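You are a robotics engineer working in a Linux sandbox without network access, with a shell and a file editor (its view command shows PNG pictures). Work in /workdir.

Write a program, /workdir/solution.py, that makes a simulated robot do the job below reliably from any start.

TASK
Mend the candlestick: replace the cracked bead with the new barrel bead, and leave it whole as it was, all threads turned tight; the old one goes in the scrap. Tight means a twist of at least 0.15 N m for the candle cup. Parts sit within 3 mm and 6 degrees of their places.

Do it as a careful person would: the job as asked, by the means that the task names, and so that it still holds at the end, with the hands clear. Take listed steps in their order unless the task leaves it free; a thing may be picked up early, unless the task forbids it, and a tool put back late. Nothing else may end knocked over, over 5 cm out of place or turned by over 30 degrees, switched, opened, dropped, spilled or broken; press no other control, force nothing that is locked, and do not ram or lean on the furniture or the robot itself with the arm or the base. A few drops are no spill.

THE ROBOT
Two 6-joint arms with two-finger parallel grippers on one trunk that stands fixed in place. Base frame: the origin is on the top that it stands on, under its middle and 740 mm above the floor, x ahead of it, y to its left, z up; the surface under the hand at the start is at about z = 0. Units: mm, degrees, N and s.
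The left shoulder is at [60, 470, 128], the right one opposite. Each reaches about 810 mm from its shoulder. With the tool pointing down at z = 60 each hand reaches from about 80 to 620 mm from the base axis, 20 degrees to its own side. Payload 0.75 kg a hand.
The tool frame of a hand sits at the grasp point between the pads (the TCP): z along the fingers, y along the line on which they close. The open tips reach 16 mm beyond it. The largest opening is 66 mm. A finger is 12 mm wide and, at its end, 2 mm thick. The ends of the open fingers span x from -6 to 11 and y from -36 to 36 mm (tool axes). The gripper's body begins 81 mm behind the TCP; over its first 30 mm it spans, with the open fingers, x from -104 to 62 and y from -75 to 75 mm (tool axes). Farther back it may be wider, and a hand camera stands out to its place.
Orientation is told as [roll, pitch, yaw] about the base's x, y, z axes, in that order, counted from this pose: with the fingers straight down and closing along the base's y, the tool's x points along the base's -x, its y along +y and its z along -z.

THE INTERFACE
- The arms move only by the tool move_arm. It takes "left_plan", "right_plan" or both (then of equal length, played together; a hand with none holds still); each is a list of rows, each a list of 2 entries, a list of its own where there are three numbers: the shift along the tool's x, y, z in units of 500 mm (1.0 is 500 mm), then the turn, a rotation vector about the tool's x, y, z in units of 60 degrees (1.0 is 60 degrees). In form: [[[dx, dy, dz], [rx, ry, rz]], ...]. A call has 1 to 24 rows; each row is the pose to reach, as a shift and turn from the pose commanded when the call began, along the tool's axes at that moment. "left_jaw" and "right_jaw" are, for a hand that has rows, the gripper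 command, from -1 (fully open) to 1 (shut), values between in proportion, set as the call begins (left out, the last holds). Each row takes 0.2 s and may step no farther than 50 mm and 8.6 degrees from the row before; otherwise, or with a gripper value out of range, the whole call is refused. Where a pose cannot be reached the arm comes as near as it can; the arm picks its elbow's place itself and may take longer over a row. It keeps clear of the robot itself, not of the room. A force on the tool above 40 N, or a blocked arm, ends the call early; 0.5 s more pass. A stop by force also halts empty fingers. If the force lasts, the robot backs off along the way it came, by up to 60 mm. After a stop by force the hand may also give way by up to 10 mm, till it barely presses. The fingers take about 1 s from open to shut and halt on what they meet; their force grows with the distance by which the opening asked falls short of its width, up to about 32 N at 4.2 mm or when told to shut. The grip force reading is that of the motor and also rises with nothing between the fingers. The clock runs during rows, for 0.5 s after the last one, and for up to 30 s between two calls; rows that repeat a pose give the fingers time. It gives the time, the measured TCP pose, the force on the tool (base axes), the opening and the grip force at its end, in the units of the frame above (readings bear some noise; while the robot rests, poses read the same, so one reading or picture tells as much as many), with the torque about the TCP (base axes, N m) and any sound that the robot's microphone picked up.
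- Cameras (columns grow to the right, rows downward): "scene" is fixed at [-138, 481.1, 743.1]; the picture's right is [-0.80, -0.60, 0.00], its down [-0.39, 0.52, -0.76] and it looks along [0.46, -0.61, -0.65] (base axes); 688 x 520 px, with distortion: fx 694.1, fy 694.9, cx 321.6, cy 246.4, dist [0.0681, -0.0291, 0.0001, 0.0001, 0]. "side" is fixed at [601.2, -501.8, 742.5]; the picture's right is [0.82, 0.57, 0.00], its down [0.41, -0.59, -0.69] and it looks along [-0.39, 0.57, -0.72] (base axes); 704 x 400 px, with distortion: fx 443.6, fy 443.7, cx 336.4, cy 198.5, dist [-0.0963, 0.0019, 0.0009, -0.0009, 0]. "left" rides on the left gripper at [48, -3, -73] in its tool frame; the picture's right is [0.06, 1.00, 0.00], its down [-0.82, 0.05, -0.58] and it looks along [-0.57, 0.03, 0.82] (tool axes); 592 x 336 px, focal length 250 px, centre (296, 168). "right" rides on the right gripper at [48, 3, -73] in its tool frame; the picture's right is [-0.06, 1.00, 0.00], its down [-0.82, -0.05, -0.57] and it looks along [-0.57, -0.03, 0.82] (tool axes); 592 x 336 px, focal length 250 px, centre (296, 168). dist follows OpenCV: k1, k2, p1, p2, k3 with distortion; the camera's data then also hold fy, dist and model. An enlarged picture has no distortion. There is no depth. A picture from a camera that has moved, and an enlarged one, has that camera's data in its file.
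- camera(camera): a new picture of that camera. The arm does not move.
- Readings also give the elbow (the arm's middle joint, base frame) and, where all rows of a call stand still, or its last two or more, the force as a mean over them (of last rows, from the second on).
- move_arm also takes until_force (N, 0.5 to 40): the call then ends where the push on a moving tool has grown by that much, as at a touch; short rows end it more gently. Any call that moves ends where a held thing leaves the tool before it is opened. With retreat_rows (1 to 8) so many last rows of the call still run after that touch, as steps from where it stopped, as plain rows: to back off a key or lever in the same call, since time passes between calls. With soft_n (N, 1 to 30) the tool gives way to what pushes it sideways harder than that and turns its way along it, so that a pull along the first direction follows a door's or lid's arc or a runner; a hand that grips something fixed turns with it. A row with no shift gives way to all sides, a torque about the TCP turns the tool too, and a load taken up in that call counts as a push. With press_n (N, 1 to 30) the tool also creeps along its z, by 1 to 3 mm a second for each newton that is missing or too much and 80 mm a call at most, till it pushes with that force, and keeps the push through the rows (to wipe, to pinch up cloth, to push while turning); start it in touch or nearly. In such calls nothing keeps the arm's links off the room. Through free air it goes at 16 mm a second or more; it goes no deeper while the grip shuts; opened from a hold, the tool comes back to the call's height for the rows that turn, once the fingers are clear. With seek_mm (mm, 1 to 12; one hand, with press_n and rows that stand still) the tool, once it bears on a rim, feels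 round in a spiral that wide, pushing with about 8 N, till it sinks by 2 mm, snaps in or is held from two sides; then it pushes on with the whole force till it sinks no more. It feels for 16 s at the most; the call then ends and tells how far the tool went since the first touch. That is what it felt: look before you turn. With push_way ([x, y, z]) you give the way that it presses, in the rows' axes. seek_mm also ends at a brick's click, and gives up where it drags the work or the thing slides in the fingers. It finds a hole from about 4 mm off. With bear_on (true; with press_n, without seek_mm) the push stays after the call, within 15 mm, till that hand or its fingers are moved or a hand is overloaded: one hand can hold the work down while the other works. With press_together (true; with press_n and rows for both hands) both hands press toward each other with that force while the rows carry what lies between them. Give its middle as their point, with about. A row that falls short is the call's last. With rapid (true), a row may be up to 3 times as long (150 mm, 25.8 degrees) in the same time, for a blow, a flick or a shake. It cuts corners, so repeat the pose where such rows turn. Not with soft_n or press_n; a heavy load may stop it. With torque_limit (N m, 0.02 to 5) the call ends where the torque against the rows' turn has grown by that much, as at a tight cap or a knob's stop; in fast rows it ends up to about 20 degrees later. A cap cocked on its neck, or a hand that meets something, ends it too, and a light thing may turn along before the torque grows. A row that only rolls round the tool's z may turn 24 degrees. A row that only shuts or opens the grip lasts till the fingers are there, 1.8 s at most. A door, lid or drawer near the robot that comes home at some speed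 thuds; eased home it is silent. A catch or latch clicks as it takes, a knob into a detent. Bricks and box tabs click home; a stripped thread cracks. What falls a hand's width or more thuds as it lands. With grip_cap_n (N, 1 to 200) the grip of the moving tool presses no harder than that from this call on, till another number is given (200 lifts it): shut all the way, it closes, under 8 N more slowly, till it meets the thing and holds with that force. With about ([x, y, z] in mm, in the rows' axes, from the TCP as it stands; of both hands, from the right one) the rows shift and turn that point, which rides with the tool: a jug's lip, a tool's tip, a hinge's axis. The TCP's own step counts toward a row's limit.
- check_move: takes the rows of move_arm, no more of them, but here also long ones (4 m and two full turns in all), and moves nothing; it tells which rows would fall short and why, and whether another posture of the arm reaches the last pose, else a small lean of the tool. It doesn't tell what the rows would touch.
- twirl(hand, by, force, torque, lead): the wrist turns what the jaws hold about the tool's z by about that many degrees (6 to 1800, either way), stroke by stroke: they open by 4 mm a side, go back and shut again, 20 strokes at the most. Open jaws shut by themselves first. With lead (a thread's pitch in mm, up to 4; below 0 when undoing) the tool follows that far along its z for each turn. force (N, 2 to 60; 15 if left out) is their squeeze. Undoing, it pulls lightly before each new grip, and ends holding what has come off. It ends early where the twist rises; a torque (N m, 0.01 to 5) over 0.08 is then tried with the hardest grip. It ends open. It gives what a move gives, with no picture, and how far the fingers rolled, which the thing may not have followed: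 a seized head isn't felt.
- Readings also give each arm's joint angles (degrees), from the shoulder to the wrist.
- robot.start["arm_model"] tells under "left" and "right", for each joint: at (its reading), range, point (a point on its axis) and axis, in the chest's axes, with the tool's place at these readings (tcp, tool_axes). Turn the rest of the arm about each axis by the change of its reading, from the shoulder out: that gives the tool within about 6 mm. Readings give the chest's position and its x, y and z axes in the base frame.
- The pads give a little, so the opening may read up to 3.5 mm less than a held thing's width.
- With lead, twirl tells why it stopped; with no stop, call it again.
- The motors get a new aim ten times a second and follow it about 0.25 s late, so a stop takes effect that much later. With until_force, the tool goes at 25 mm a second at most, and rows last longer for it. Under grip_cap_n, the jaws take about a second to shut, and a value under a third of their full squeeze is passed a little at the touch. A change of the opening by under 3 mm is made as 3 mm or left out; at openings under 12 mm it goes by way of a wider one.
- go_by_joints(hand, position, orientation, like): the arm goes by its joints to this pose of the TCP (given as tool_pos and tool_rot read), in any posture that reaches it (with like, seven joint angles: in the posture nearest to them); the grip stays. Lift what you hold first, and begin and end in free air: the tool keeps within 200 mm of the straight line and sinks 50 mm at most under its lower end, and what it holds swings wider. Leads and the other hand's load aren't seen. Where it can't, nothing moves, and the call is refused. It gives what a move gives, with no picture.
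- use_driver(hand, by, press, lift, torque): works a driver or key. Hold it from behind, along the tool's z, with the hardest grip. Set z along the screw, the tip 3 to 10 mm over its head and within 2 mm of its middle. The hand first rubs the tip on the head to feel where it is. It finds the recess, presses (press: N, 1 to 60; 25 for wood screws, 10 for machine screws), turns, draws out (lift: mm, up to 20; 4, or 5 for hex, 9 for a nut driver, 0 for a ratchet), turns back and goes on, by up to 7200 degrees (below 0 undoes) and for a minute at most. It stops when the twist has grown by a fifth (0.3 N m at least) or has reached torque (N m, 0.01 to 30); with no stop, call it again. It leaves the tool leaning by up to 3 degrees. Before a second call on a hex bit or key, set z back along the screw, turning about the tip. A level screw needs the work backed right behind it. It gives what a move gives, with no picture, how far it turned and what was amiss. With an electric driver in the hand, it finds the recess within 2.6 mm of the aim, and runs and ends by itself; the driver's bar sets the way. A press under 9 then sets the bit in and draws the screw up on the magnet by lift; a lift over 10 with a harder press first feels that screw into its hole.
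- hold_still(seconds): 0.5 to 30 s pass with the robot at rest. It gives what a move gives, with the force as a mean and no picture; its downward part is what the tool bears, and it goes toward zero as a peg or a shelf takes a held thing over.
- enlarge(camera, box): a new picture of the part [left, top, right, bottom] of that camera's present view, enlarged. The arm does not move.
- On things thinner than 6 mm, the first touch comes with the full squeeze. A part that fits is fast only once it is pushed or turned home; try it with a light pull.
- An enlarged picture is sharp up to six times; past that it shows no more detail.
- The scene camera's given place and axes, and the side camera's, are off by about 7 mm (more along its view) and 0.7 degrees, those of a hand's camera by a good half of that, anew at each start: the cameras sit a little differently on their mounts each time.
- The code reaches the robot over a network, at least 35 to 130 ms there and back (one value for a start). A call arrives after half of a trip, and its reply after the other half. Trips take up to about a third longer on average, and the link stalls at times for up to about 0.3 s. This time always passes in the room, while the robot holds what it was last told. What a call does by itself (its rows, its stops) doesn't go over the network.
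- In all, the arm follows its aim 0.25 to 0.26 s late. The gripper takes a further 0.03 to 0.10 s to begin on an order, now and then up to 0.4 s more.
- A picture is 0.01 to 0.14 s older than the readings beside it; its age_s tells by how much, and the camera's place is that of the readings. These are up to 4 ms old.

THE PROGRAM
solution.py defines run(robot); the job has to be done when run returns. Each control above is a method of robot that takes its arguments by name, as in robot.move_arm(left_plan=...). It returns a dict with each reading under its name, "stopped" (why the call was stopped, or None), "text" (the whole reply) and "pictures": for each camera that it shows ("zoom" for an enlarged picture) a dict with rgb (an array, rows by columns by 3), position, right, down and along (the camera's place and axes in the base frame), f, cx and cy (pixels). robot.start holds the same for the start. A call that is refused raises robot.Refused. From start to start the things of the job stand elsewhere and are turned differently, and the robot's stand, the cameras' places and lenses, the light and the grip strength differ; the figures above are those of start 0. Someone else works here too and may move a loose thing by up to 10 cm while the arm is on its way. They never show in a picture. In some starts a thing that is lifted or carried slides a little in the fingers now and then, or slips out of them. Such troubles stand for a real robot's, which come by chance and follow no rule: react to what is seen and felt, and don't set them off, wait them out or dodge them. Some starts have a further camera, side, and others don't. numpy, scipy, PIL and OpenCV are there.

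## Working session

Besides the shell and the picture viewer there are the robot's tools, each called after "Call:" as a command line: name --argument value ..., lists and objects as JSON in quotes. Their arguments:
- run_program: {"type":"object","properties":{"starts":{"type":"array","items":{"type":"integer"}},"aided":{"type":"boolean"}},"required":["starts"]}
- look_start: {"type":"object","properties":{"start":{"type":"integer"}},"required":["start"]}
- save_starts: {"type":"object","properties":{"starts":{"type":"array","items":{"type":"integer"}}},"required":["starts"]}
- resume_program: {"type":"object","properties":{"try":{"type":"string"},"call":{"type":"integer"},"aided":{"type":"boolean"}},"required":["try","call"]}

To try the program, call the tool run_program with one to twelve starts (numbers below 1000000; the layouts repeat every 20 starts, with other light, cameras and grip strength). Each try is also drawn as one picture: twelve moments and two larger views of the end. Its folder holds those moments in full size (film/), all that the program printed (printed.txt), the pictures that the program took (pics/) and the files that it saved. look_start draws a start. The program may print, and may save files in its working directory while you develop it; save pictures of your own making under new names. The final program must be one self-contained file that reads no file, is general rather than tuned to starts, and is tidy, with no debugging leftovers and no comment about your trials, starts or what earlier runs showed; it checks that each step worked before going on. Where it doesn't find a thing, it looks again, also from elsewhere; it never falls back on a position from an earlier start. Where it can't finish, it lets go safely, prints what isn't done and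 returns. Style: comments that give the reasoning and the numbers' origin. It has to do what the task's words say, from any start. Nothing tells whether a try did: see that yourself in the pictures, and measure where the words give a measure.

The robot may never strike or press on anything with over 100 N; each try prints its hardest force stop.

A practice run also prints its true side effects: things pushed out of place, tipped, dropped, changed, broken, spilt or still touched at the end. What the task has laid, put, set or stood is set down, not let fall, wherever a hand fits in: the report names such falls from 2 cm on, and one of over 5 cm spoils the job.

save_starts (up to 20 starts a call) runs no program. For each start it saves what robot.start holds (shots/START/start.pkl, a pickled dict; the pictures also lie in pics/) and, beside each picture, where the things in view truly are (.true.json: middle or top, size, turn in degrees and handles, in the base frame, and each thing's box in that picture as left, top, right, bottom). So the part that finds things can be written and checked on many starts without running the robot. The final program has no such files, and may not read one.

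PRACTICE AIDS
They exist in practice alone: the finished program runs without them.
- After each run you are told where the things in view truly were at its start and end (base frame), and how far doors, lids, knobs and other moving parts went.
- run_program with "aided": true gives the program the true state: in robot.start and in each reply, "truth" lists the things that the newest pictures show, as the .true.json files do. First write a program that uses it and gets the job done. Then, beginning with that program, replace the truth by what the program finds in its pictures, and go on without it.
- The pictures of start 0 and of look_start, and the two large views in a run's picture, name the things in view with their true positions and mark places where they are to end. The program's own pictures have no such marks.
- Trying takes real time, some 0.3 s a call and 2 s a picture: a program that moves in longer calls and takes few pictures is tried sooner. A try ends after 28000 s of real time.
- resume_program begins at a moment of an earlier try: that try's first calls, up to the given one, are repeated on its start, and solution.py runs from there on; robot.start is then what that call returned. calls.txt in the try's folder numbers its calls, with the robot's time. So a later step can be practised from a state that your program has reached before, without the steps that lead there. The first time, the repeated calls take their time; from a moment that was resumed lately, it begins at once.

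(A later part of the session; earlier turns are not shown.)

View /workdir/runs/041_start92/film.png

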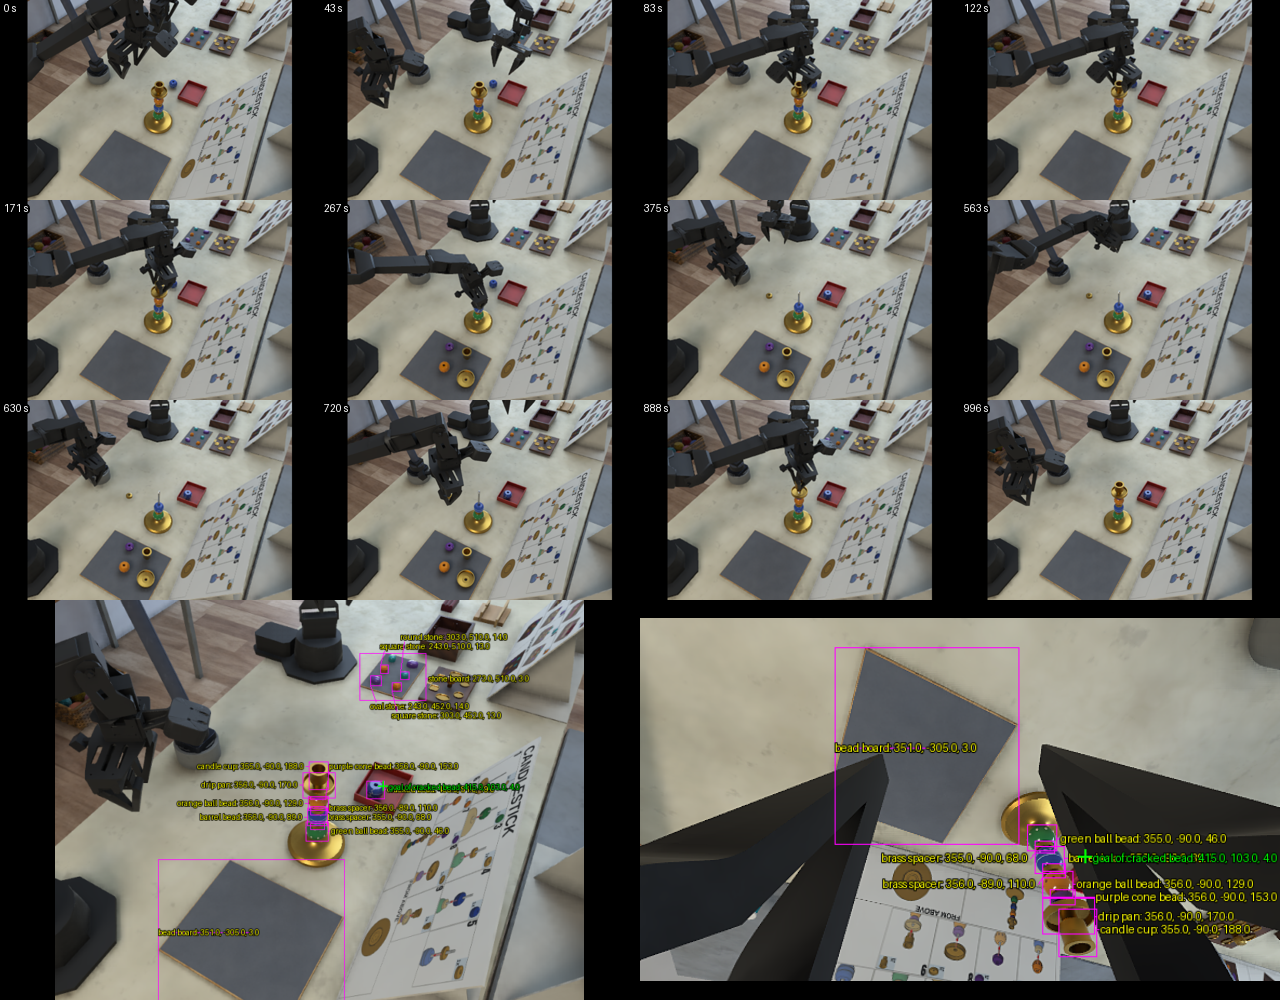

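Call:
run_program --starts '[97,98,99,100,101,102,103,104,123,144,172,214]'

```text
start 97: the program ran to its end; ended at 601 s after 399 calls; force stops 0; side effects: none; picture: runs/042_start97/film.png
truly, at the start (base frame, mm): green ball bead middle [355.0, -140.0, 46.0], turned -90.0 degrees; brass spacer middle [355.0, -140.0, 68.0], turned -90.0 degrees; barrel bead middle [236.0, -115.0, 15.0], turned -19.0 degrees; brass spacer middle [355.0, -140.0, 110.0], turned -90.0 degrees; orange ball bead middle [355.0, -140.0, 129.0], turned -90.0 degrees; purple cone bead middle [355.0, -140.0, 153.0], turned -90.0 degrees; drip pan middle [355.0, -140.0, 170.0], turned -90.0 degrees; candle cup middle [355.0, -140.0, 188.0], turned -90.0 degrees; cracked bead middle [355.0, -140.0, 89.0], turned -90.0 degrees; scrap top [270.0, 26.0, 4.0], turned -89.0 degrees; bead board middle [350.0, -355.0, 3.0], turned -90.0 degrees; round stone middle [303.0, 460.0, 14.0], turned -90.0 degrees; square stone middle [243.0, 460.0, 13.0], turned -73.0 degrees; square stone middle [303.0, 402.0, 13.0], turned -101.0 degrees; stone board middle [273.0, 460.0, 3.0], turned -90.0 degrees; oval stone middle [243.0, 402.0, 14.0], turned -112.0 degrees
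truly, at the end (base frame, mm): green ball bead middle [355.0, -140.0, 46.0], turned -90.0 degrees; brass spacer middle [355.0, -140.0, 68.0], turned -90.0 degrees; barrel bead middle [356.0, -140.0, 89.0], turned -35.0 degrees; brass spacer middle [355.0, -139.0, 110.0], turned -90.0 degrees; orange ball bead middle [356.0, -139.0, 129.0], turned -91.0 degrees; purple cone bead middle [356.0, -140.0, 153.0], turned -91.0 degrees; drip pan middle [355.0, -139.0, 170.0], turned -91.0 degrees; candle cup middle [355.0, -140.0, 188.0], turned -96.0 degrees; cracked bead middle [269.0, 30.0, 19.0], turned -130.0 degrees; scrap top [270.0, 26.0, 4.0], turned -89.0 degrees; oval stone middle [243.0, 402.0, 14.0], turned -112.0 degrees; square stone middle [303.0, 402.0, 13.0], turned -101.0 degrees; square stone middle [243.0, 460.0, 13.0], turned -73.0 degrees; bead board middle [350.0, -355.0, 3.0], turned -90.0 degrees; stone board middle [273.0, 460.0, 3.0], turned -90.0 degrees; round stone middle [303.0, 460.0, 14.0], turned -90.0 degrees
The candlestick is mended.

start 98: the program ran to its end; ended at 710 s after 480 calls; force stops 0; side effects: none; picture: runs/042_start98/film.png
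truly, at the start (base frame, mm): green ball bead middle [355.0, -90.0, 46.0], turned -90.0 degrees; brass spacer middle [355.0, -90.0, 68.0], turned -90.0 degrees; barrel bead middle [276.0, -23.0, 15.0], turned -18.0 degrees; brass spacer middle [355.0, -90.0, 110.0], turned -90.0 degrees; orange ball bead middle [355.0, -90.0, 129.0], turned -90.0 degrees; purple cone bead middle [355.0, -90.0, 153.0], turned -90.0 degrees; drip pan middle [355.0, -90.0, 170.0], turned -90.0 degrees; candle cup middle [355.0, -90.0, 188.0], turned -90.0 degrees; cracked bead middle [355.0, -90.0, 89.0], turned -90.0 degrees; scrap top [386.0, 89.0, 4.0], turned -158.0 degrees; scrap tray middle [386.0, 89.0, 11.0], turned -158.0 degrees; candlestick foot middle [355.0, -90.0, 88.0], turned -90.0 degrees; bead board middle [350.0, -305.0, 3.0], turned -90.0 degrees; leaflet middle [613.0, -41.0, 133.0], turned -90.0 degrees
truly, at the end (base frame, mm): green ball bead middle [355.0, -90.0, 46.0], turned -90.0 degrees; brass spacer middle [355.0, -90.0, 68.0], turned -90.0 degrees; barrel bead middle [355.0, -89.0, 89.0], turned -10.0 degrees; brass spacer middle [355.0, -90.0, 110.0], turned -106.0 degrees; orange ball bead middle [356.0, -90.0, 129.0], turned -93.0 degrees; purple cone bead middle [355.0, -89.0, 153.0], turned -92.0 degrees; drip pan middle [356.0, -90.0, 170.0], turned -135.0 degrees; candle cup middle [355.0, -90.0, 188.0], turned -113.0 degrees; cracked bead middle [388.0, 84.0, 19.0], turned -54.0 degrees; scrap top [386.0, 89.0, 4.0], turned -158.0 degrees; oval stone middle [243.0, 452.0, 14.0], turned -112.0 degrees; bead board middle [350.0, -305.0, 3.0], turned -90.0 degrees; square stone middle [303.0, 452.0, 13.0], turned -101.0 degrees; square stone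 middle [243.0, 510.0, 13.0], turned -73.0 degrees; stone board middle [273.0, 510.0, 3.0], turned -90.0 degrees; round stone middle [303.0, 510.0, 14.0], turned -90.0 degrees
Setback in "put on the spacer": the spacer is not where it was
Setback in "put on the drip pan": the right arm was stopped: stopped in row 5 (right hand): the held thing left the tool; the commanded pose is now the measured one
The candlestick is mended.

start 99: the program ran to its end; ended at 693 s after 478 calls; force stops 0; side effects: none; picture: runs/042_start99/film.png
truly, at the start (base frame, mm): green ball bead middle [305.0, -40.0, 46.0], turned -90.0 degrees; brass spacer middle [305.0, -40.0, 68.0], turned -90.0 degrees; barrel bead middle [287.0, 48.0, 15.0], turned -144.0 degrees; brass spacer middle [305.0, -40.0, 110.0], turned -90.0 degrees; orange ball bead middle [305.0, -40.0, 129.0], turned -90.0 degrees; purple cone bead middle [305.0, -40.0, 153.0], turned -90.0 degrees; drip pan middle [305.0, -40.0, 170.0], turned -90.0 degrees; candle cup middle [305.0, -40.0, 188.0], turned -90.0 degrees; cracked bead middle [305.0, -40.0, 89.0], turned -90.0 degrees; scrap top [240.0, 195.0, 4.0], turned -109.0 degrees; candlestick foot middle [305.0, -40.0, 88.0], turned -90.0 degrees; scrap tray middle [240.0, 195.0, 11.0], turned -109.0 degrees; bead board middle [300.0, -255.0, 3.0], turned -90.0 degrees; leaflet middle [554.0, -36.0, 133.0], turned -93.0 degrees
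truly, at the end (base frame, mm): green ball bead middle [305.0, -41.0, 46.0], turned -91.0 degrees; brass spacer middle [305.0, -41.0, 68.0], turned -91.0 degrees; barrel bead middle [305.0, -40.0, 89.0], turned -153.0 degrees; brass spacer middle [305.0, -40.0, 110.0], turned -88.0 degrees; orange ball bead middle [306.0, -40.0, 129.0], turned -91.0 degrees; purple cone bead middle [306.0, -41.0, 153.0], turned -92.0 degrees; drip pan middle [306.0, -40.0, 170.0], turned -90.0 degrees; candle cup middle [305.0, -41.0, 188.0], turned -145.0 degrees; cracked bead middle [232.0, 194.0, 19.0], turned -10.0 degrees; scrap top [240.0, 195.0, 4.0], turned -109.0 degrees; scrap tray middle [240.0, 195.0, 11.0], turned -109.0 degrees; bead board middle [300.0, -255.0, 3.0], turned -90.0 degrees; oval stone middle [193.0, 502.0, 14.0], turned -112.0 degrees; square stone middle [253.0, 502.0, 13.0], turned -101.0 degrees; square stone middle [193.0, 560.0, 13.0], turned -73.0 degrees; stone board middle [223.0, 560.0, 3.0], turned -90.0 degrees
Setback in "put on the new bead": the new bead is not where it was
The candlestick is mended.

start 100: the program ran to its end; ended at 831 s after 605 calls; force stops 0; side effects: none; picture: runs/042_start100/film.png
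truly, at the start (base frame, mm): green ball bead middle [305.0, -40.0, 46.0], turned -90.0 degrees; brass spacer middle [305.0, -40.0, 68.0], turned -90.0 degrees; barrel bead middle [264.0, 175.0, 15.0], turned -21.0 degrees; brass spacer middle [305.0, -40.0, 110.0], turned -90.0 degrees; orange ball bead middle [305.0, -40.0, 129.0], turned -90.0 degrees; purple cone bead middle [305.0, -40.0, 153.0], turned -90.0 degrees; drip pan middle [305.0, -40.0, 170.0], turned -90.0 degrees; candle cup middle [305.0, -40.0, 188.0], turned -90.0 degrees; cracked bead middle [305.0, -40.0, 89.0], turned -90.0 degrees; scrap top [365.0, 160.0, 4.0], turned -90.0 degrees; candlestick foot middle [305.0, -40.0, 88.0], turned -90.0 degrees; scrap tray middle [365.0, 160.0, 11.0], turned -90.0 degrees; bead board middle [300.0, -255.0, 3.0], turned -90.0 degrees; leaflet middle [547.0, -82.0, 133.0], turned -89.0 degrees; square stone middle [253.0, 502.0, 13.0], turned -101.0 degrees; oval stone middle [193.0, 502.0, 14.0], turned -112.0 degrees
truly, at the end (base frame, mm): green ball bead middle [305.0, -41.0, 46.0], turned -91.0 degrees; brass spacer middle [305.0, -41.0, 68.0], turned -91.0 degrees; barrel bead middle [305.0, -41.0, 89.0], turned -15.0 degrees; brass spacer middle [306.0, -40.0, 110.0], turned -90.0 degrees; orange ball bead middle [306.0, -40.0, 129.0], turned -91.0 degrees; drip pan middle [306.0, -40.0, 161.0], turned 161.0 degrees; candle cup middle [305.0, -41.0, 188.0], turned -135.0 degrees; cracked bead middle [363.0, 141.0, 19.0], turned -87.0 degrees; scrap top [365.0, 160.0, 4.0], turned -90.0 degrees; bead board middle [301.0, -255.0, 3.0], turned -91.0 degrees; square stone middle [253.0, 502.0, 13.0], turned -101.0 degrees; scrap tray middle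 [365.0, 160.0, 11.0], turned -90.0 degrees; square stone middle [193.0, 560.0, 13.0], turned -73.0 degrees; round stone middle [253.0, 560.0, 14.0], turned -90.0 degrees; stone board middle [223.0, 560.0, 3.0], turned -90.0 degrees; candlestick foot middle [305.0, -41.0, 88.0], turned -91.0 degrees
Setback in "take off the drip pan": the right arm was stopped: stopped in row 11 (right hand): the held thing left the tool; the commanded pose is now the measured one
Setback in "put on the drip pan": the drip pan does not sit on its seat
Setback in "put on the candle cup": the candle cup and the rod are not both seen
Setback in "check the work": the mended candlestick is not seen whole
Setback in "check the work": the mended candlestick is not seen whole
Setback in "check the work": the mended candlestick is not seen whole
Setback in "check the work": the mended candlestick is not seen whole
Setback in "check the work": the mended candlestick is not seen whole
Setback in "check the work": the mended candlestick is not seen whole
Setback in "check the work": the mended candlestick is not seen whole
Setback in "check the work": the mended candlestick is not seen whole
Giving up: could not check the work.
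Not done: the work is not checked.

start 101: the program ran to its end; ended at 923 s after 561 calls; force stops 0; side effects: none; picture: runs/042_start101/film.png
truly, at the start (base frame, mm): green ball bead middle [355.0, 10.0, 46.0], turned -90.0 degrees; brass spacer middle [355.0, 10.0, 68.0], turned -90.0 degrees; barrel bead middle [321.0, 133.0, 15.0], turned 75.0 degrees; brass spacer middle [355.0, 10.0, 110.0], turned -90.0 degrees; orange ball bead middle [355.0, 10.0, 129.0], turned -90.0 degrees; purple cone bead middle [355.0, 10.0, 153.0], turned -90.0 degrees; drip pan middle [355.0, 10.0, 170.0], turned -90.0 degrees; candle cup middle [355.0, 10.0, 188.0], turned -90.0 degrees; cracked bead middle [355.0, 10.0, 89.0], turned -90.0 degrees; scrap top [415.0, 210.0, 4.0], turned -90.0 degrees; scrap tray middle [415.0, 210.0, 11.0], turned -90.0 degrees; candlestick foot middle [355.0, 10.0, 88.0], turned -90.0 degrees; leaflet middle [612.0, 22.0, 133.0], turned -90.0 degrees; bead board middle [350.0, -205.0, 3.0], turned -90.0 degrees
truly, at the end (base frame, mm): green ball bead middle [355.0, 12.0, 46.0], turned -92.0 degrees; brass spacer middle [355.0, 12.0, 68.0], turned -92.0 degrees; barrel bead middle [355.0, 13.0, 89.0], turned 85.0 degrees; brass spacer middle [355.0, 12.0, 110.0], turned -91.0 degrees; orange ball bead middle [355.0, 13.0, 129.0], turned -91.0 degrees; purple cone bead middle [355.0, 13.0, 153.0], turned -93.0 degrees; drip pan middle [354.0, 12.0, 170.0], turned -93.0 degrees; candle cup middle [355.0, 12.0, 188.0], turned 161.0 degrees; cracked bead middle [416.0, 208.0, 19.0], turned 4.0 degrees; scrap top [415.0, 210.0, 4.0], turned -90.0 degrees; bead board middle [350.0, -205.0, 3.0], turned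 -90.0 degrees; scrap tray middle [415.0, 210.0, 11.0], turned -90.0 degrees; oval stone middle [243.0, 552.0, 14.0], turned -112.0 degrees; square stone middle [303.0, 552.0, 13.0], turned -101.0 degrees; square stone middle [243.0, 610.0, 13.0], turned -73.0 degrees; stone board middle [273.0, 610.0, 3.0], turned -90.0 degrees
The candlestick is mended.

start 102: the program ran to its end; ended at 615 s after 406 calls; force stops 0; side effects: none; picture: runs/042_start102/film.png
truly, at the start (base frame, mm): green ball bead middle [305.0, -140.0, 46.0], turned -90.0 degrees; brass spacer middle [305.0, -140.0, 68.0], turned -90.0 degrees; barrel bead middle [222.0, -124.0, 15.0], turned 13.0 degrees; brass spacer middle [305.0, -140.0, 110.0], turned -90.0 degrees; orange ball bead middle [305.0, -140.0, 129.0], turned -90.0 degrees; purple cone bead middle [305.0, -140.0, 153.0], turned -90.0 degrees; drip pan middle [305.0, -140.0, 170.0], turned -90.0 degrees; candle cup middle [305.0, -140.0, 188.0], turned -90.0 degrees; cracked bead middle [305.0, -140.0, 89.0], turned -90.0 degrees; scrap top [317.0, 56.0, 4.0], turned 71.0 degrees; jewel box lid middle [375.0, 460.0, 23.0], turned -90.0 degrees; stone board middle [223.0, 460.0, 3.0], turned -90.0 degrees; bead board middle [300.0, -355.0, 3.0], turned -90.0 degrees; candlestick foot middle [305.0, -140.0, 88.0], turned -90.0 degrees; leaflet middle [563.0, -75.0, 133.0], turned -89.0 degrees; leaflet middle [567.0, 680.0, 133.0], turned -90.0 degrees
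truly, at the end (base frame, mm): green ball bead middle [305.0, -140.0, 46.0], turned -90.0 degrees; brass spacer middle [305.0, -140.0, 68.0], turned -90.0 degrees; barrel bead middle [306.0, -140.0, 89.0], turned 41.0 degrees; brass spacer middle [305.0, -140.0, 110.0], turned -94.0 degrees; orange ball bead middle [306.0, -140.0, 129.0], turned -71.0 degrees; purple cone bead middle [305.0, -139.0, 153.0], turned -92.0 degrees; drip pan middle [305.0, -139.0, 170.0], turned -92.0 degrees; candle cup middle [305.0, -140.0, 188.0], turned -117.0 degrees; cracked bead middle [314.0, 56.0, 19.0], turned -149.0 degrees; scrap top [317.0, 56.0, 4.0], turned 71.0 degrees; square stone middle [253.0, 402.0, 13.0], turned -101.0 degrees; bead board middle [300.0, -355.0, 3.0], turned -90.0 degrees; round stone middle [253.0, 460.0, 14.0], turned -90.0 degrees; stone board middle [223.0, 460.0, 3.0], turned -90.0 degrees; candlestick foot middle [305.0, -140.0, 88.0], turned -90.0 degrees; jewel box lid middle [375.0, 460.0, 23.0], turned -90.0 degrees
The candlestick is mended.

start 103: the program ran to its end; ended at 627 s after 420 calls; force stops 0; side effects: none; picture: runs/042_start103/film.png
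truly, at the start (base frame, mm): green ball bead middle [355.0, -90.0, 46.0], turned -90.0 degrees; brass spacer middle [355.0, -90.0, 68.0], turned -90.0 degrees; barrel bead middle [288.0, -3.0, 15.0], turned 89.0 degrees; brass spacer middle [355.0, -90.0, 110.0], turned -90.0 degrees; orange ball bead middle [355.0, -90.0, 129.0], turned -90.0 degrees; purple cone bead middle [355.0, -90.0, 153.0], turned -90.0 degrees; drip pan middle [355.0, -90.0, 170.0], turned -90.0 degrees; candle cup middle [355.0, -90.0, 188.0], turned -90.0 degrees; cracked bead middle [355.0, -90.0, 89.0], turned -90.0 degrees; scrap top [393.0, 49.0, 4.0], turned -90.0 degrees; candlestick foot middle [355.0, -90.0, 88.0], turned -90.0 degrees; scrap tray middle [393.0, 49.0, 11.0], turned -90.0 degrees; bead board middle [350.0, -305.0, 3.0], turned -90.0 degrees; leaflet middle [606.0, -60.0, 133.0], turned -88.0 degrees
truly, at the end (base frame, mm): green ball bead middle [356.0, -92.0, 46.0], turned -93.0 degrees; brass spacer middle [356.0, -92.0, 68.0], turned -93.0 degrees; barrel bead middle [357.0, -92.0, 89.0], turned 75.0 degrees; brass spacer middle [356.0, -91.0, 110.0], turned -96.0 degrees; orange ball bead middle [357.0, -92.0, 129.0], turned -94.0 degrees; purple cone bead middle [357.0, -91.0, 153.0], turned -94.0 degrees; drip pan middle [357.0, -91.0, 170.0], turned -95.0 degrees; candle cup middle [356.0, -92.0, 188.0], turned -110.0 degrees; cracked bead middle [393.0, 62.0, 19.0], turned -75.0 degrees; scrap top [393.0, 49.0, 4.0], turned -90.0 degrees; oval stone middle [243.0, 452.0, 14.0], turned -112.0 degrees; bead board middle [350.0, -305.0, 3.0], turned -90.0 degrees; square stone middle [303.0, 452.0, 13.0], turned -101.0 degrees; square stone middle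 [243.0, 510.0, 13.0], turned -73.0 degrees; stone board middle [273.0, 510.0, 3.0], turned -90.0 degrees; round stone middle [303.0, 510.0, 14.0], turned -90.0 degrees
The candlestick is mended.

start 104: the program ran to its end; ended at 609 s after 422 calls; force stops 0; side effects: none; picture: runs/042_start104/film.png
truly, at the start (base frame, mm): green ball bead middle [305.0, -140.0, 46.0], turned -90.0 degrees; brass spacer middle [305.0, -140.0, 68.0], turned -90.0 degrees; barrel bead middle [178.0, -3.0, 15.0], turned 33.0 degrees; brass spacer middle [305.0, -140.0, 110.0], turned -90.0 degrees; orange ball bead middle [305.0, -140.0, 129.0], turned -90.0 degrees; purple cone bead middle [305.0, -140.0, 153.0], turned -90.0 degrees; drip pan middle [305.0, -140.0, 170.0], turned -90.0 degrees; candle cup middle [305.0, -140.0, 188.0], turned -90.0 degrees; cracked bead middle [305.0, -140.0, 89.0], turned -90.0 degrees; scrap top [193.0, 103.0, 4.0], turned 1.0 degrees; bead board middle [300.0, -355.0, 3.0], turned -90.0 degrees; round stone middle [253.0, 460.0, 14.0], turned -90.0 degrees; square stone middle [253.0, 402.0, 13.0], turned -101.0 degrees; jewel box lid middle [375.0, 460.0, 23.0], turned -90.0 degrees; square stone middle [193.0, 460.0, 13.0], turned -73.0 degrees; stone board middle [223.0, 460.0, 3.0], turned -90.0 degrees
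truly, at the end (base frame, mm): green ball bead middle [305.0, -140.0, 46.0], turned -90.0 degrees; brass spacer middle [305.0, -140.0, 68.0], turned -90.0 degrees; barrel bead middle [306.0, -139.0, 89.0], turned 14.0 degrees; brass spacer middle [306.0, -139.0, 110.0], turned -90.0 degrees; orange ball bead middle [306.0, -139.0, 129.0], turned -93.0 degrees; purple cone bead middle [306.0, -139.0, 153.0], turned -94.0 degrees; drip pan middle [306.0, -140.0, 170.0], turned -92.0 degrees; candle cup middle [305.0, -140.0, 188.0], turned -115.0 degrees; cracked bead middle [199.0, 105.0, 19.0], turned -69.0 degrees; scrap top [197.0, 98.0, 4.0], turned 1.0 degrees; oval stone middle [193.0, 402.0, 14.0], turned -112.0 degrees; square stone middle [253.0, 402.0, 13.0], turned -101.0 degrees; bead board middle [300.0, -355.0, 3.0], turned -90.0 degrees; square stone middle [193.0, 460.0, 13.0], turned -73.0 degrees; round stone middle [253.0, 460.0, 14.0], turned -90.0 degrees; stone board middle [223.0, 460.0, 3.0], turned -90.0 degrees
The candlestick is mended.

start 123: the program ran to its end; ended at 638 s after 425 calls; force stops 0; side effects: none; picture: runs/042_start123/film.png
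truly, at the start (base frame, mm): green ball bead middle [355.0, -90.0, 46.0], turned -90.0 degrees; brass spacer middle [355.0, -90.0, 68.0], turned -90.0 degrees; barrel bead middle [288.0, -3.0, 15.0], turned 89.0 degrees; brass spacer middle [355.0, -90.0, 110.0], turned -90.0 degrees; orange ball bead middle [355.0, -90.0, 129.0], turned -90.0 degrees; purple cone bead middle [355.0, -90.0, 153.0], turned -90.0 degrees; drip pan middle [355.0, -90.0, 170.0], turned -90.0 degrees; candle cup middle [355.0, -90.0, 188.0], turned -90.0 degrees; cracked bead middle [355.0, -90.0, 89.0], turned -90.0 degrees; scrap top [393.0, 49.0, 4.0], turned -90.0 degrees; candlestick foot middle [355.0, -90.0, 88.0], turned -90.0 degrees; square stone middle [303.0, 452.0, 13.0], turned -101.0 degrees; round stone middle [303.0, 510.0, 14.0], turned -90.0 degrees; oval stone middle [243.0, 452.0, 14.0], turned -112.0 degrees; stone board middle [273.0, 510.0, 3.0], turned -90.0 degrees; bead board middle [350.0, -305.0, 3.0], turned -90.0 degrees
truly, at the end (base frame, mm): green ball bead middle [355.0, -91.0, 46.0], turned -91.0 degrees; brass spacer middle [355.0, -91.0, 68.0], turned -91.0 degrees; barrel bead middle [356.0, -90.0, 89.0], turned 77.0 degrees; brass spacer middle [356.0, -90.0, 110.0], turned -92.0 degrees; orange ball bead middle [356.0, -90.0, 129.0], turned -92.0 degrees; purple cone bead middle [356.0, -90.0, 153.0], turned -92.0 degrees; drip pan middle [355.0, -90.0, 170.0], turned -93.0 degrees; candle cup middle [355.0, -91.0, 188.0], turned -133.0 degrees; cracked bead middle [394.0, 48.0, 19.0], turned -145.0 degrees; scrap top [393.0, 49.0, 4.0], turned -90.0 degrees; oval stone middle [243.0, 452.0, 14.0], turned -112.0 degrees; bead board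 middle [350.0, -305.0, 3.0], turned -90.0 degrees; square stone middle [303.0, 452.0, 13.0], turned -101.0 degrees; stone board middle [273.0, 510.0, 3.0], turned -90.0 degrees; round stone middle [303.0, 510.0, 14.0], turned -90.0 degrees; candlestick foot middle [355.0, -91.0, 88.0], turned -91.0 degrees
Setback in "put on the new bead": the new bead is not where it was
The candlestick is mended.

start 144: the program ran to its end; ended at 629 s after 420 calls; force stops 0; side effects: none; picture: runs/042_start144/film.png
truly, at the start (base frame, mm): green ball bead middle [305.0, -140.0, 46.0], turned -90.0 degrees; brass spacer middle [305.0, -140.0, 68.0], turned -90.0 degrees; barrel bead middle [178.0, -3.0, 15.0], turned 33.0 degrees; brass spacer middle [305.0, -140.0, 110.0], turned -90.0 degrees; orange ball bead middle [305.0, -140.0, 129.0], turned -90.0 degrees; purple cone bead middle [305.0, -140.0, 153.0], turned -90.0 degrees; drip pan middle [305.0, -140.0, 170.0], turned -90.0 degrees; candle cup middle [305.0, -140.0, 188.0], turned -90.0 degrees; cracked bead middle [305.0, -140.0, 89.0], turned -90.0 degrees; scrap top [193.0, 103.0, 4.0], turned 1.0 degrees; bead board middle [300.0, -355.0, 3.0], turned -90.0 degrees; round stone middle [253.0, 460.0, 14.0], turned -90.0 degrees; square stone middle [253.0, 402.0, 13.0], turned -101.0 degrees; jewel box lid middle [375.0, 460.0, 23.0], turned -90.0 degrees; square stone middle [193.0, 460.0, 13.0], turned -73.0 degrees; stone board middle [223.0, 460.0, 3.0], turned -90.0 degrees
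truly, at the end (base frame, mm): green ball bead middle [305.0, -140.0, 46.0], turned -90.0 degrees; brass spacer middle [305.0, -140.0, 68.0], turned -90.0 degrees; barrel bead middle [305.0, -139.0, 89.0], turned 10.0 degrees; brass spacer middle [305.0, -139.0, 110.0], turned -93.0 degrees; orange ball bead middle [306.0, -139.0, 129.0], turned -91.0 degrees; purple cone bead middle [305.0, -139.0, 153.0], turned -92.0 degrees; drip pan middle [306.0, -139.0, 170.0], turned -91.0 degrees; candle cup middle [305.0, -140.0, 188.0], turned -105.0 degrees; cracked bead middle [181.0, 104.0, 19.0], turned -127.0 degrees; scrap top [193.0, 103.0, 4.0], turned 1.0 degrees; oval stone middle [193.0, 402.0, 14.0], turned -112.0 degrees; square stone middle [253.0, 402.0, 13.0], turned -101.0 degrees; bead board middle [300.0, -355.0, 3.0], turned -90.0 degrees; square stone middle [193.0, 460.0, 13.0], turned -73.0 degrees; round stone middle [253.0, 460.0, 14.0], turned -90.0 degrees; stone board middle [223.0, 460.0, 3.0], turned -90.0 degrees
The candlestick is mended.

start 172: the program ran to its end; ended at 672 s after 449 calls; force stops 0; side effects: none; picture: runs/042_start172/film.png
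truly, at the start (base frame, mm): green ball bead middle [355.0, -90.0, 46.0], turned -90.0 degrees; brass spacer middle [355.0, -90.0, 68.0], turned -90.0 degrees; barrel bead middle [321.0, 113.0, 15.0], turned -103.0 degrees; brass spacer middle [355.0, -90.0, 110.0], turned -90.0 degrees; orange ball bead middle [355.0, -90.0, 129.0], turned -90.0 degrees; purple cone bead middle [355.0, -90.0, 153.0], turned -90.0 degrees; drip pan middle [355.0, -90.0, 170.0], turned -90.0 degrees; candle cup middle [355.0, -90.0, 188.0], turned -90.0 degrees; cracked bead middle [355.0, -90.0, 89.0], turned -90.0 degrees; scrap top [415.0, 110.0, 4.0], turned -90.0 degrees; candlestick foot middle [355.0, -90.0, 88.0], turned -90.0 degrees; bead board middle [350.0, -305.0, 3.0], turned -90.0 degrees; scrap tray middle [415.0, 110.0, 11.0], turned -90.0 degrees; leaflet middle [604.0, -127.0, 133.0], turned -87.0 degrees
truly, at the end (base frame, mm): green ball bead middle [355.0, -90.0, 46.0], turned -90.0 degrees; brass spacer middle [355.0, -90.0, 68.0], turned -90.0 degrees; barrel bead middle [355.0, -90.0, 89.0], turned -117.0 degrees; brass spacer middle [355.0, -89.0, 110.0], turned -92.0 degrees; orange ball bead middle [355.0, -90.0, 129.0], turned -81.0 degrees; purple cone bead middle [355.0, -90.0, 153.0], turned -93.0 degrees; drip pan middle [355.0, -90.0, 170.0], turned -94.0 degrees; candle cup middle [355.0, -90.0, 188.0], turned -112.0 degrees; cracked bead middle [415.0, 109.0, 19.0], turned -124.0 degrees; scrap top [415.0, 110.0, 4.0], turned -90.0 degrees; oval stone middle [243.0, 452.0, 14.0], turned -112.0 degrees; bead board middle [350.0, -305.0, 3.0], turned -90.0 degrees; square stone middle [303.0, 452.0, 13.0], turned -101.0 degrees; stone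 board middle [273.0, 510.0, 3.0], turned -90.0 degrees; round stone middle [303.0, 510.0, 14.0], turned -90.0 degrees; candlestick foot middle [355.0, -90.0, 88.0], turned -90.0 degrees
Setback in "take off the orange bead": the right arm was stopped: stopped in row 13 (right hand): the held thing left the tool; the commanded pose is now the measured one
The candlestick is mended.

start 214: the program ran to its end; ended at 1123 s after 748 calls; force stops 0; side effects: none; picture: runs/042_start214/film.png
truly, at the start (base frame, mm): green ball bead middle [355.0, 10.0, 46.0], turned -90.0 degrees; brass spacer middle [355.0, 10.0, 68.0], turned -90.0 degrees; barrel bead middle [221.0, 190.0, 15.0], turned 93.0 degrees; brass spacer middle [355.0, 10.0, 110.0], turned -90.0 degrees; orange ball bead middle [355.0, 10.0, 129.0], turned -90.0 degrees; purple cone bead middle [355.0, 10.0, 153.0], turned -90.0 degrees; drip pan middle [355.0, 10.0, 170.0], turned -90.0 degrees; candle cup middle [355.0, 10.0, 188.0], turned -90.0 degrees; cracked bead middle [355.0, 10.0, 89.0], turned -90.0 degrees; scrap top [386.0, 175.0, 4.0], turned 178.0 degrees; scrap tray middle [386.0, 175.0, 11.0], turned 178.0 degrees; candlestick foot middle [355.0, 10.0, 88.0], turned -90.0 degrees; bead board middle [350.0, -205.0, 3.0], turned -90.0 degrees; leaflet middle [592.0, 15.0, 133.0], turned -90.0 degrees
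truly, at the end (base frame, mm): green ball bead middle [355.0, 14.0, 46.0], turned -94.0 degrees; brass spacer middle [355.0, 14.0, 68.0], turned -94.0 degrees; barrel bead middle [355.0, 15.0, 89.0], turned 70.0 degrees; brass spacer middle [355.0, 14.0, 110.0], turned -93.0 degrees; orange ball bead middle [355.0, 15.0, 129.0], turned -84.0 degrees; purple cone bead middle [355.0, 15.0, 153.0], turned -94.0 degrees; drip pan middle [355.0, 14.0, 170.0], turned -154.0 degrees; candle cup middle [355.0, 14.0, 188.0], turned -92.0 degrees; cracked bead middle [388.0, 168.0, 19.0], turned -84.0 degrees; scrap top [386.0, 175.0, 4.0], turned 178.0 degrees; bead board middle [350.0, -205.0, 3.0], turned -90.0 degrees; scrap tray middle [386.0, 175.0, 11.0], turned 178.0 degrees; oval stone middle [243.0, 552.0, 14.0], turned -112.0 degrees; square stone middle [303.0, 552.0, 13.0], turned -101.0 degrees; square stone middle [243.0, 610.0, 13.0], turned -73.0 degrees; stone board middle [273.0, 610.0, 3.0], turned -90.0 degrees
Setback in "put on the orange bead": the orange bead is not where it was
Setback in "screw the candle cup tight": the cup does not get tight
The candlestick is mended.
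```

View /workdir/runs/042_start100/film.png

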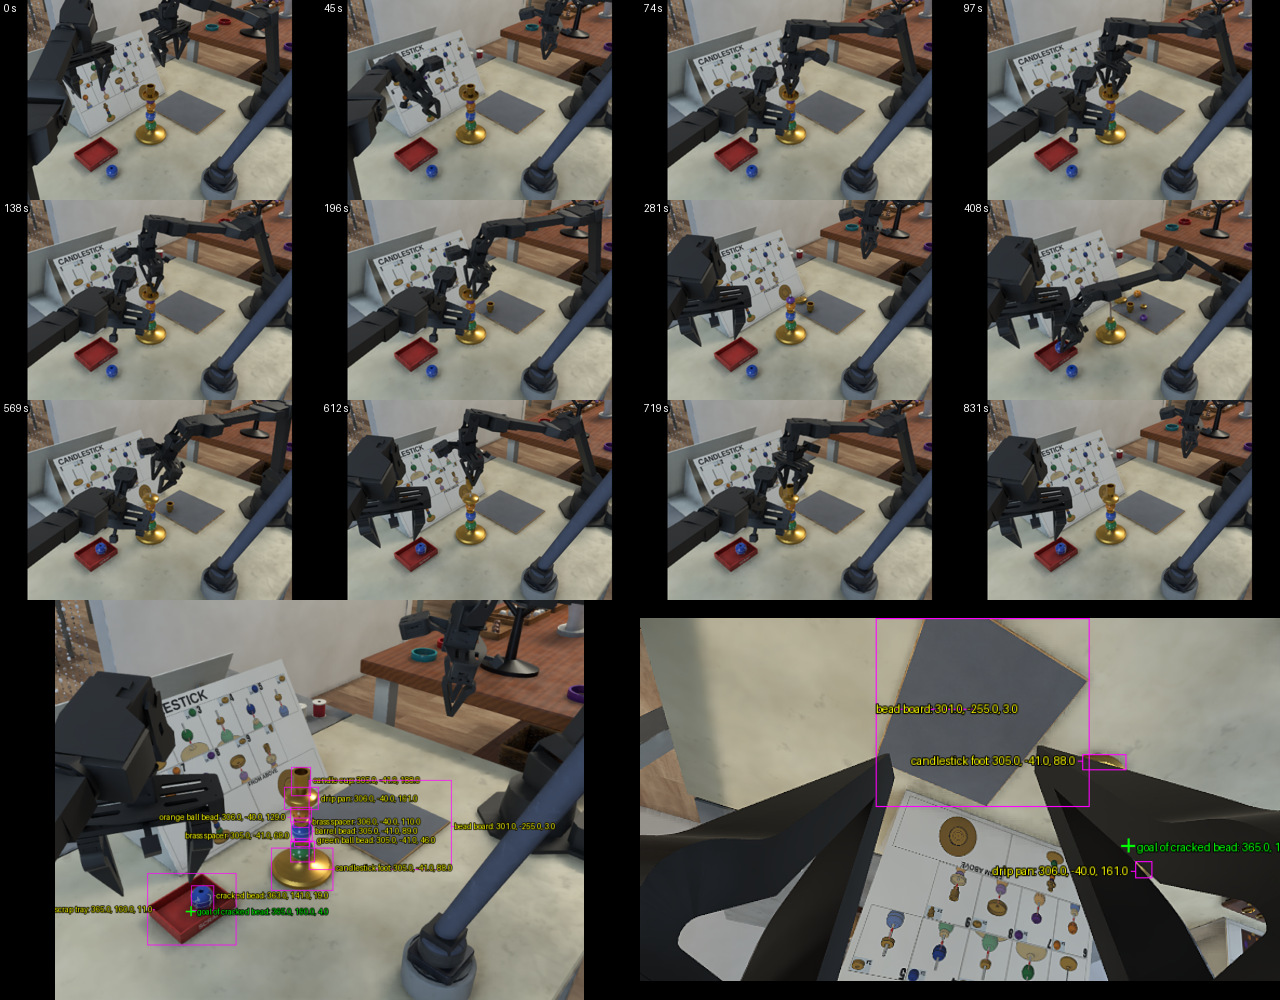

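```bash
cd /workdir && sed -n 265,340p src/e_job.py
```

```text
        # The fingertips must not press, though, or they would drag the board along as they open.
        tcp, tool = self.pose_for(arm, part, place - 1.5 * UP, azimuth)
        arm.glide(*clear_of_floor(tcp, tool, place[2]), step=3, free=False)
        note('down', part.name, part.at() - place)
        # One that is let go leaning may settle either way, so it is then looked at from all sides.
        upright = angle(part.axis(), UP) < 8
        self.let_go(arm, part, None)
        part.known = upright and self.look([part], [arm])

    def posture(self, arm, tcp, tool):
        q = arm.posture(tcp, tool)
        if q is None:
            raise Setback('the %s arm cannot reach that far' % arm.name)
        return q

    def offset_on_rod(self, part):
        """How far a part's bore is off the rod, and its height on the stick."""
        offset = part.at() - self.stick.at()
        return norm(offset[:2]), offset[2]

    def put_on_rod(self, arm, part):
        seat = part.seat + THREAD_LENGTH * (part is self.cup)
        azimuth = self.approach(arm, part, self.stick.at(seat), None, on_rod=True)
        if azimuth is None:
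            raise Setback('the rod is out of reach')

        def pose(height):
            return self.pose_for(arm, part, self.stick.at(height), azimuth)

        self.travel(arm, self.posture(arm, *pose(ROD_TOP + 20)))
        self.watch_rod()
        entry = max(seat - 1.5, ROD_TOP - 9)
        for _ in range(5):
            part.unsettle([1, 0.05, 1], 1)
            if not self.look_at_rod([part]):
                raise Setback('the %s and the rod are not both seen' % part.name)
            # The bores' chamfers catch the rod's tip from about 2.5 mm off.
            arm.settle(*pose(ROD_TOP + 5), 0.8, tries=4)
            note('aimed', part.name, part.at() - self.stick.at())
            arm.glide(*pose(entry), step=3, free=False)
            part.unsettle([0.7, 0.05, 1], 1)
            seen = self.look_at_rod([part])
            off, height = self.offset_on_rod(part)
            note('entered', part.name, seen, part.at() - self.stick.at(), angle(part.axis(), UP))
            if seen and off < 3 and height < max(seat + 1.8, entry + 4):
                break
            arm.shift((ROD_TOP + 20 - height) * UP, step=6)
        else:
            self.carry(part, self.board)
            part.known = False
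            raise Setback('the %s would not go on the rod' % part.name)
        if entry > seat:
            if entry > seat + 12:
                arm.glide(*pose(seat + 6), step=7, free=False)
            arm.glide(*pose(seat - 1.5), step=3, free=False)
        note('seated', part.name, part.at() - self.stick.at(seat))
        self.let_go(arm, part, self.stick)
        part.put(self.stick.at(seat), [1, 1, 1.2], 1, holder=self.stick)
        seen = self.look_at_rod([part])
        off, height = self.offset_on_rod(part)
        note('left', part.name, seen, part.at() - self.stick.at(seat))
        if not seen or off > 3 or abs(height - seat) > 2:
            raise Setback('the %s does not sit on its seat' % part.name)

    def pick_up(self, arm, part, lean):
        self.reach_for(arm, part, lean)
        self.take_hold(arm, part)
        self.lift(arm, part)

    def stand_up(self, part):
        """Takes a tumbled part with the hand leaning far one way, and sets it down leaning the other way."""
        half_way = angle(part.axis(), UP) / 2
        for lean in sorted(TUMBLED_LEANS, key=lambda lean: abs(abs(lean - 5) - half_way)):
            for arm in (self.right, self.left):
                if self.approach(arm, part, part.at(), lean) is not None:
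                    note('stand', part.name, arm.name, lean)
```

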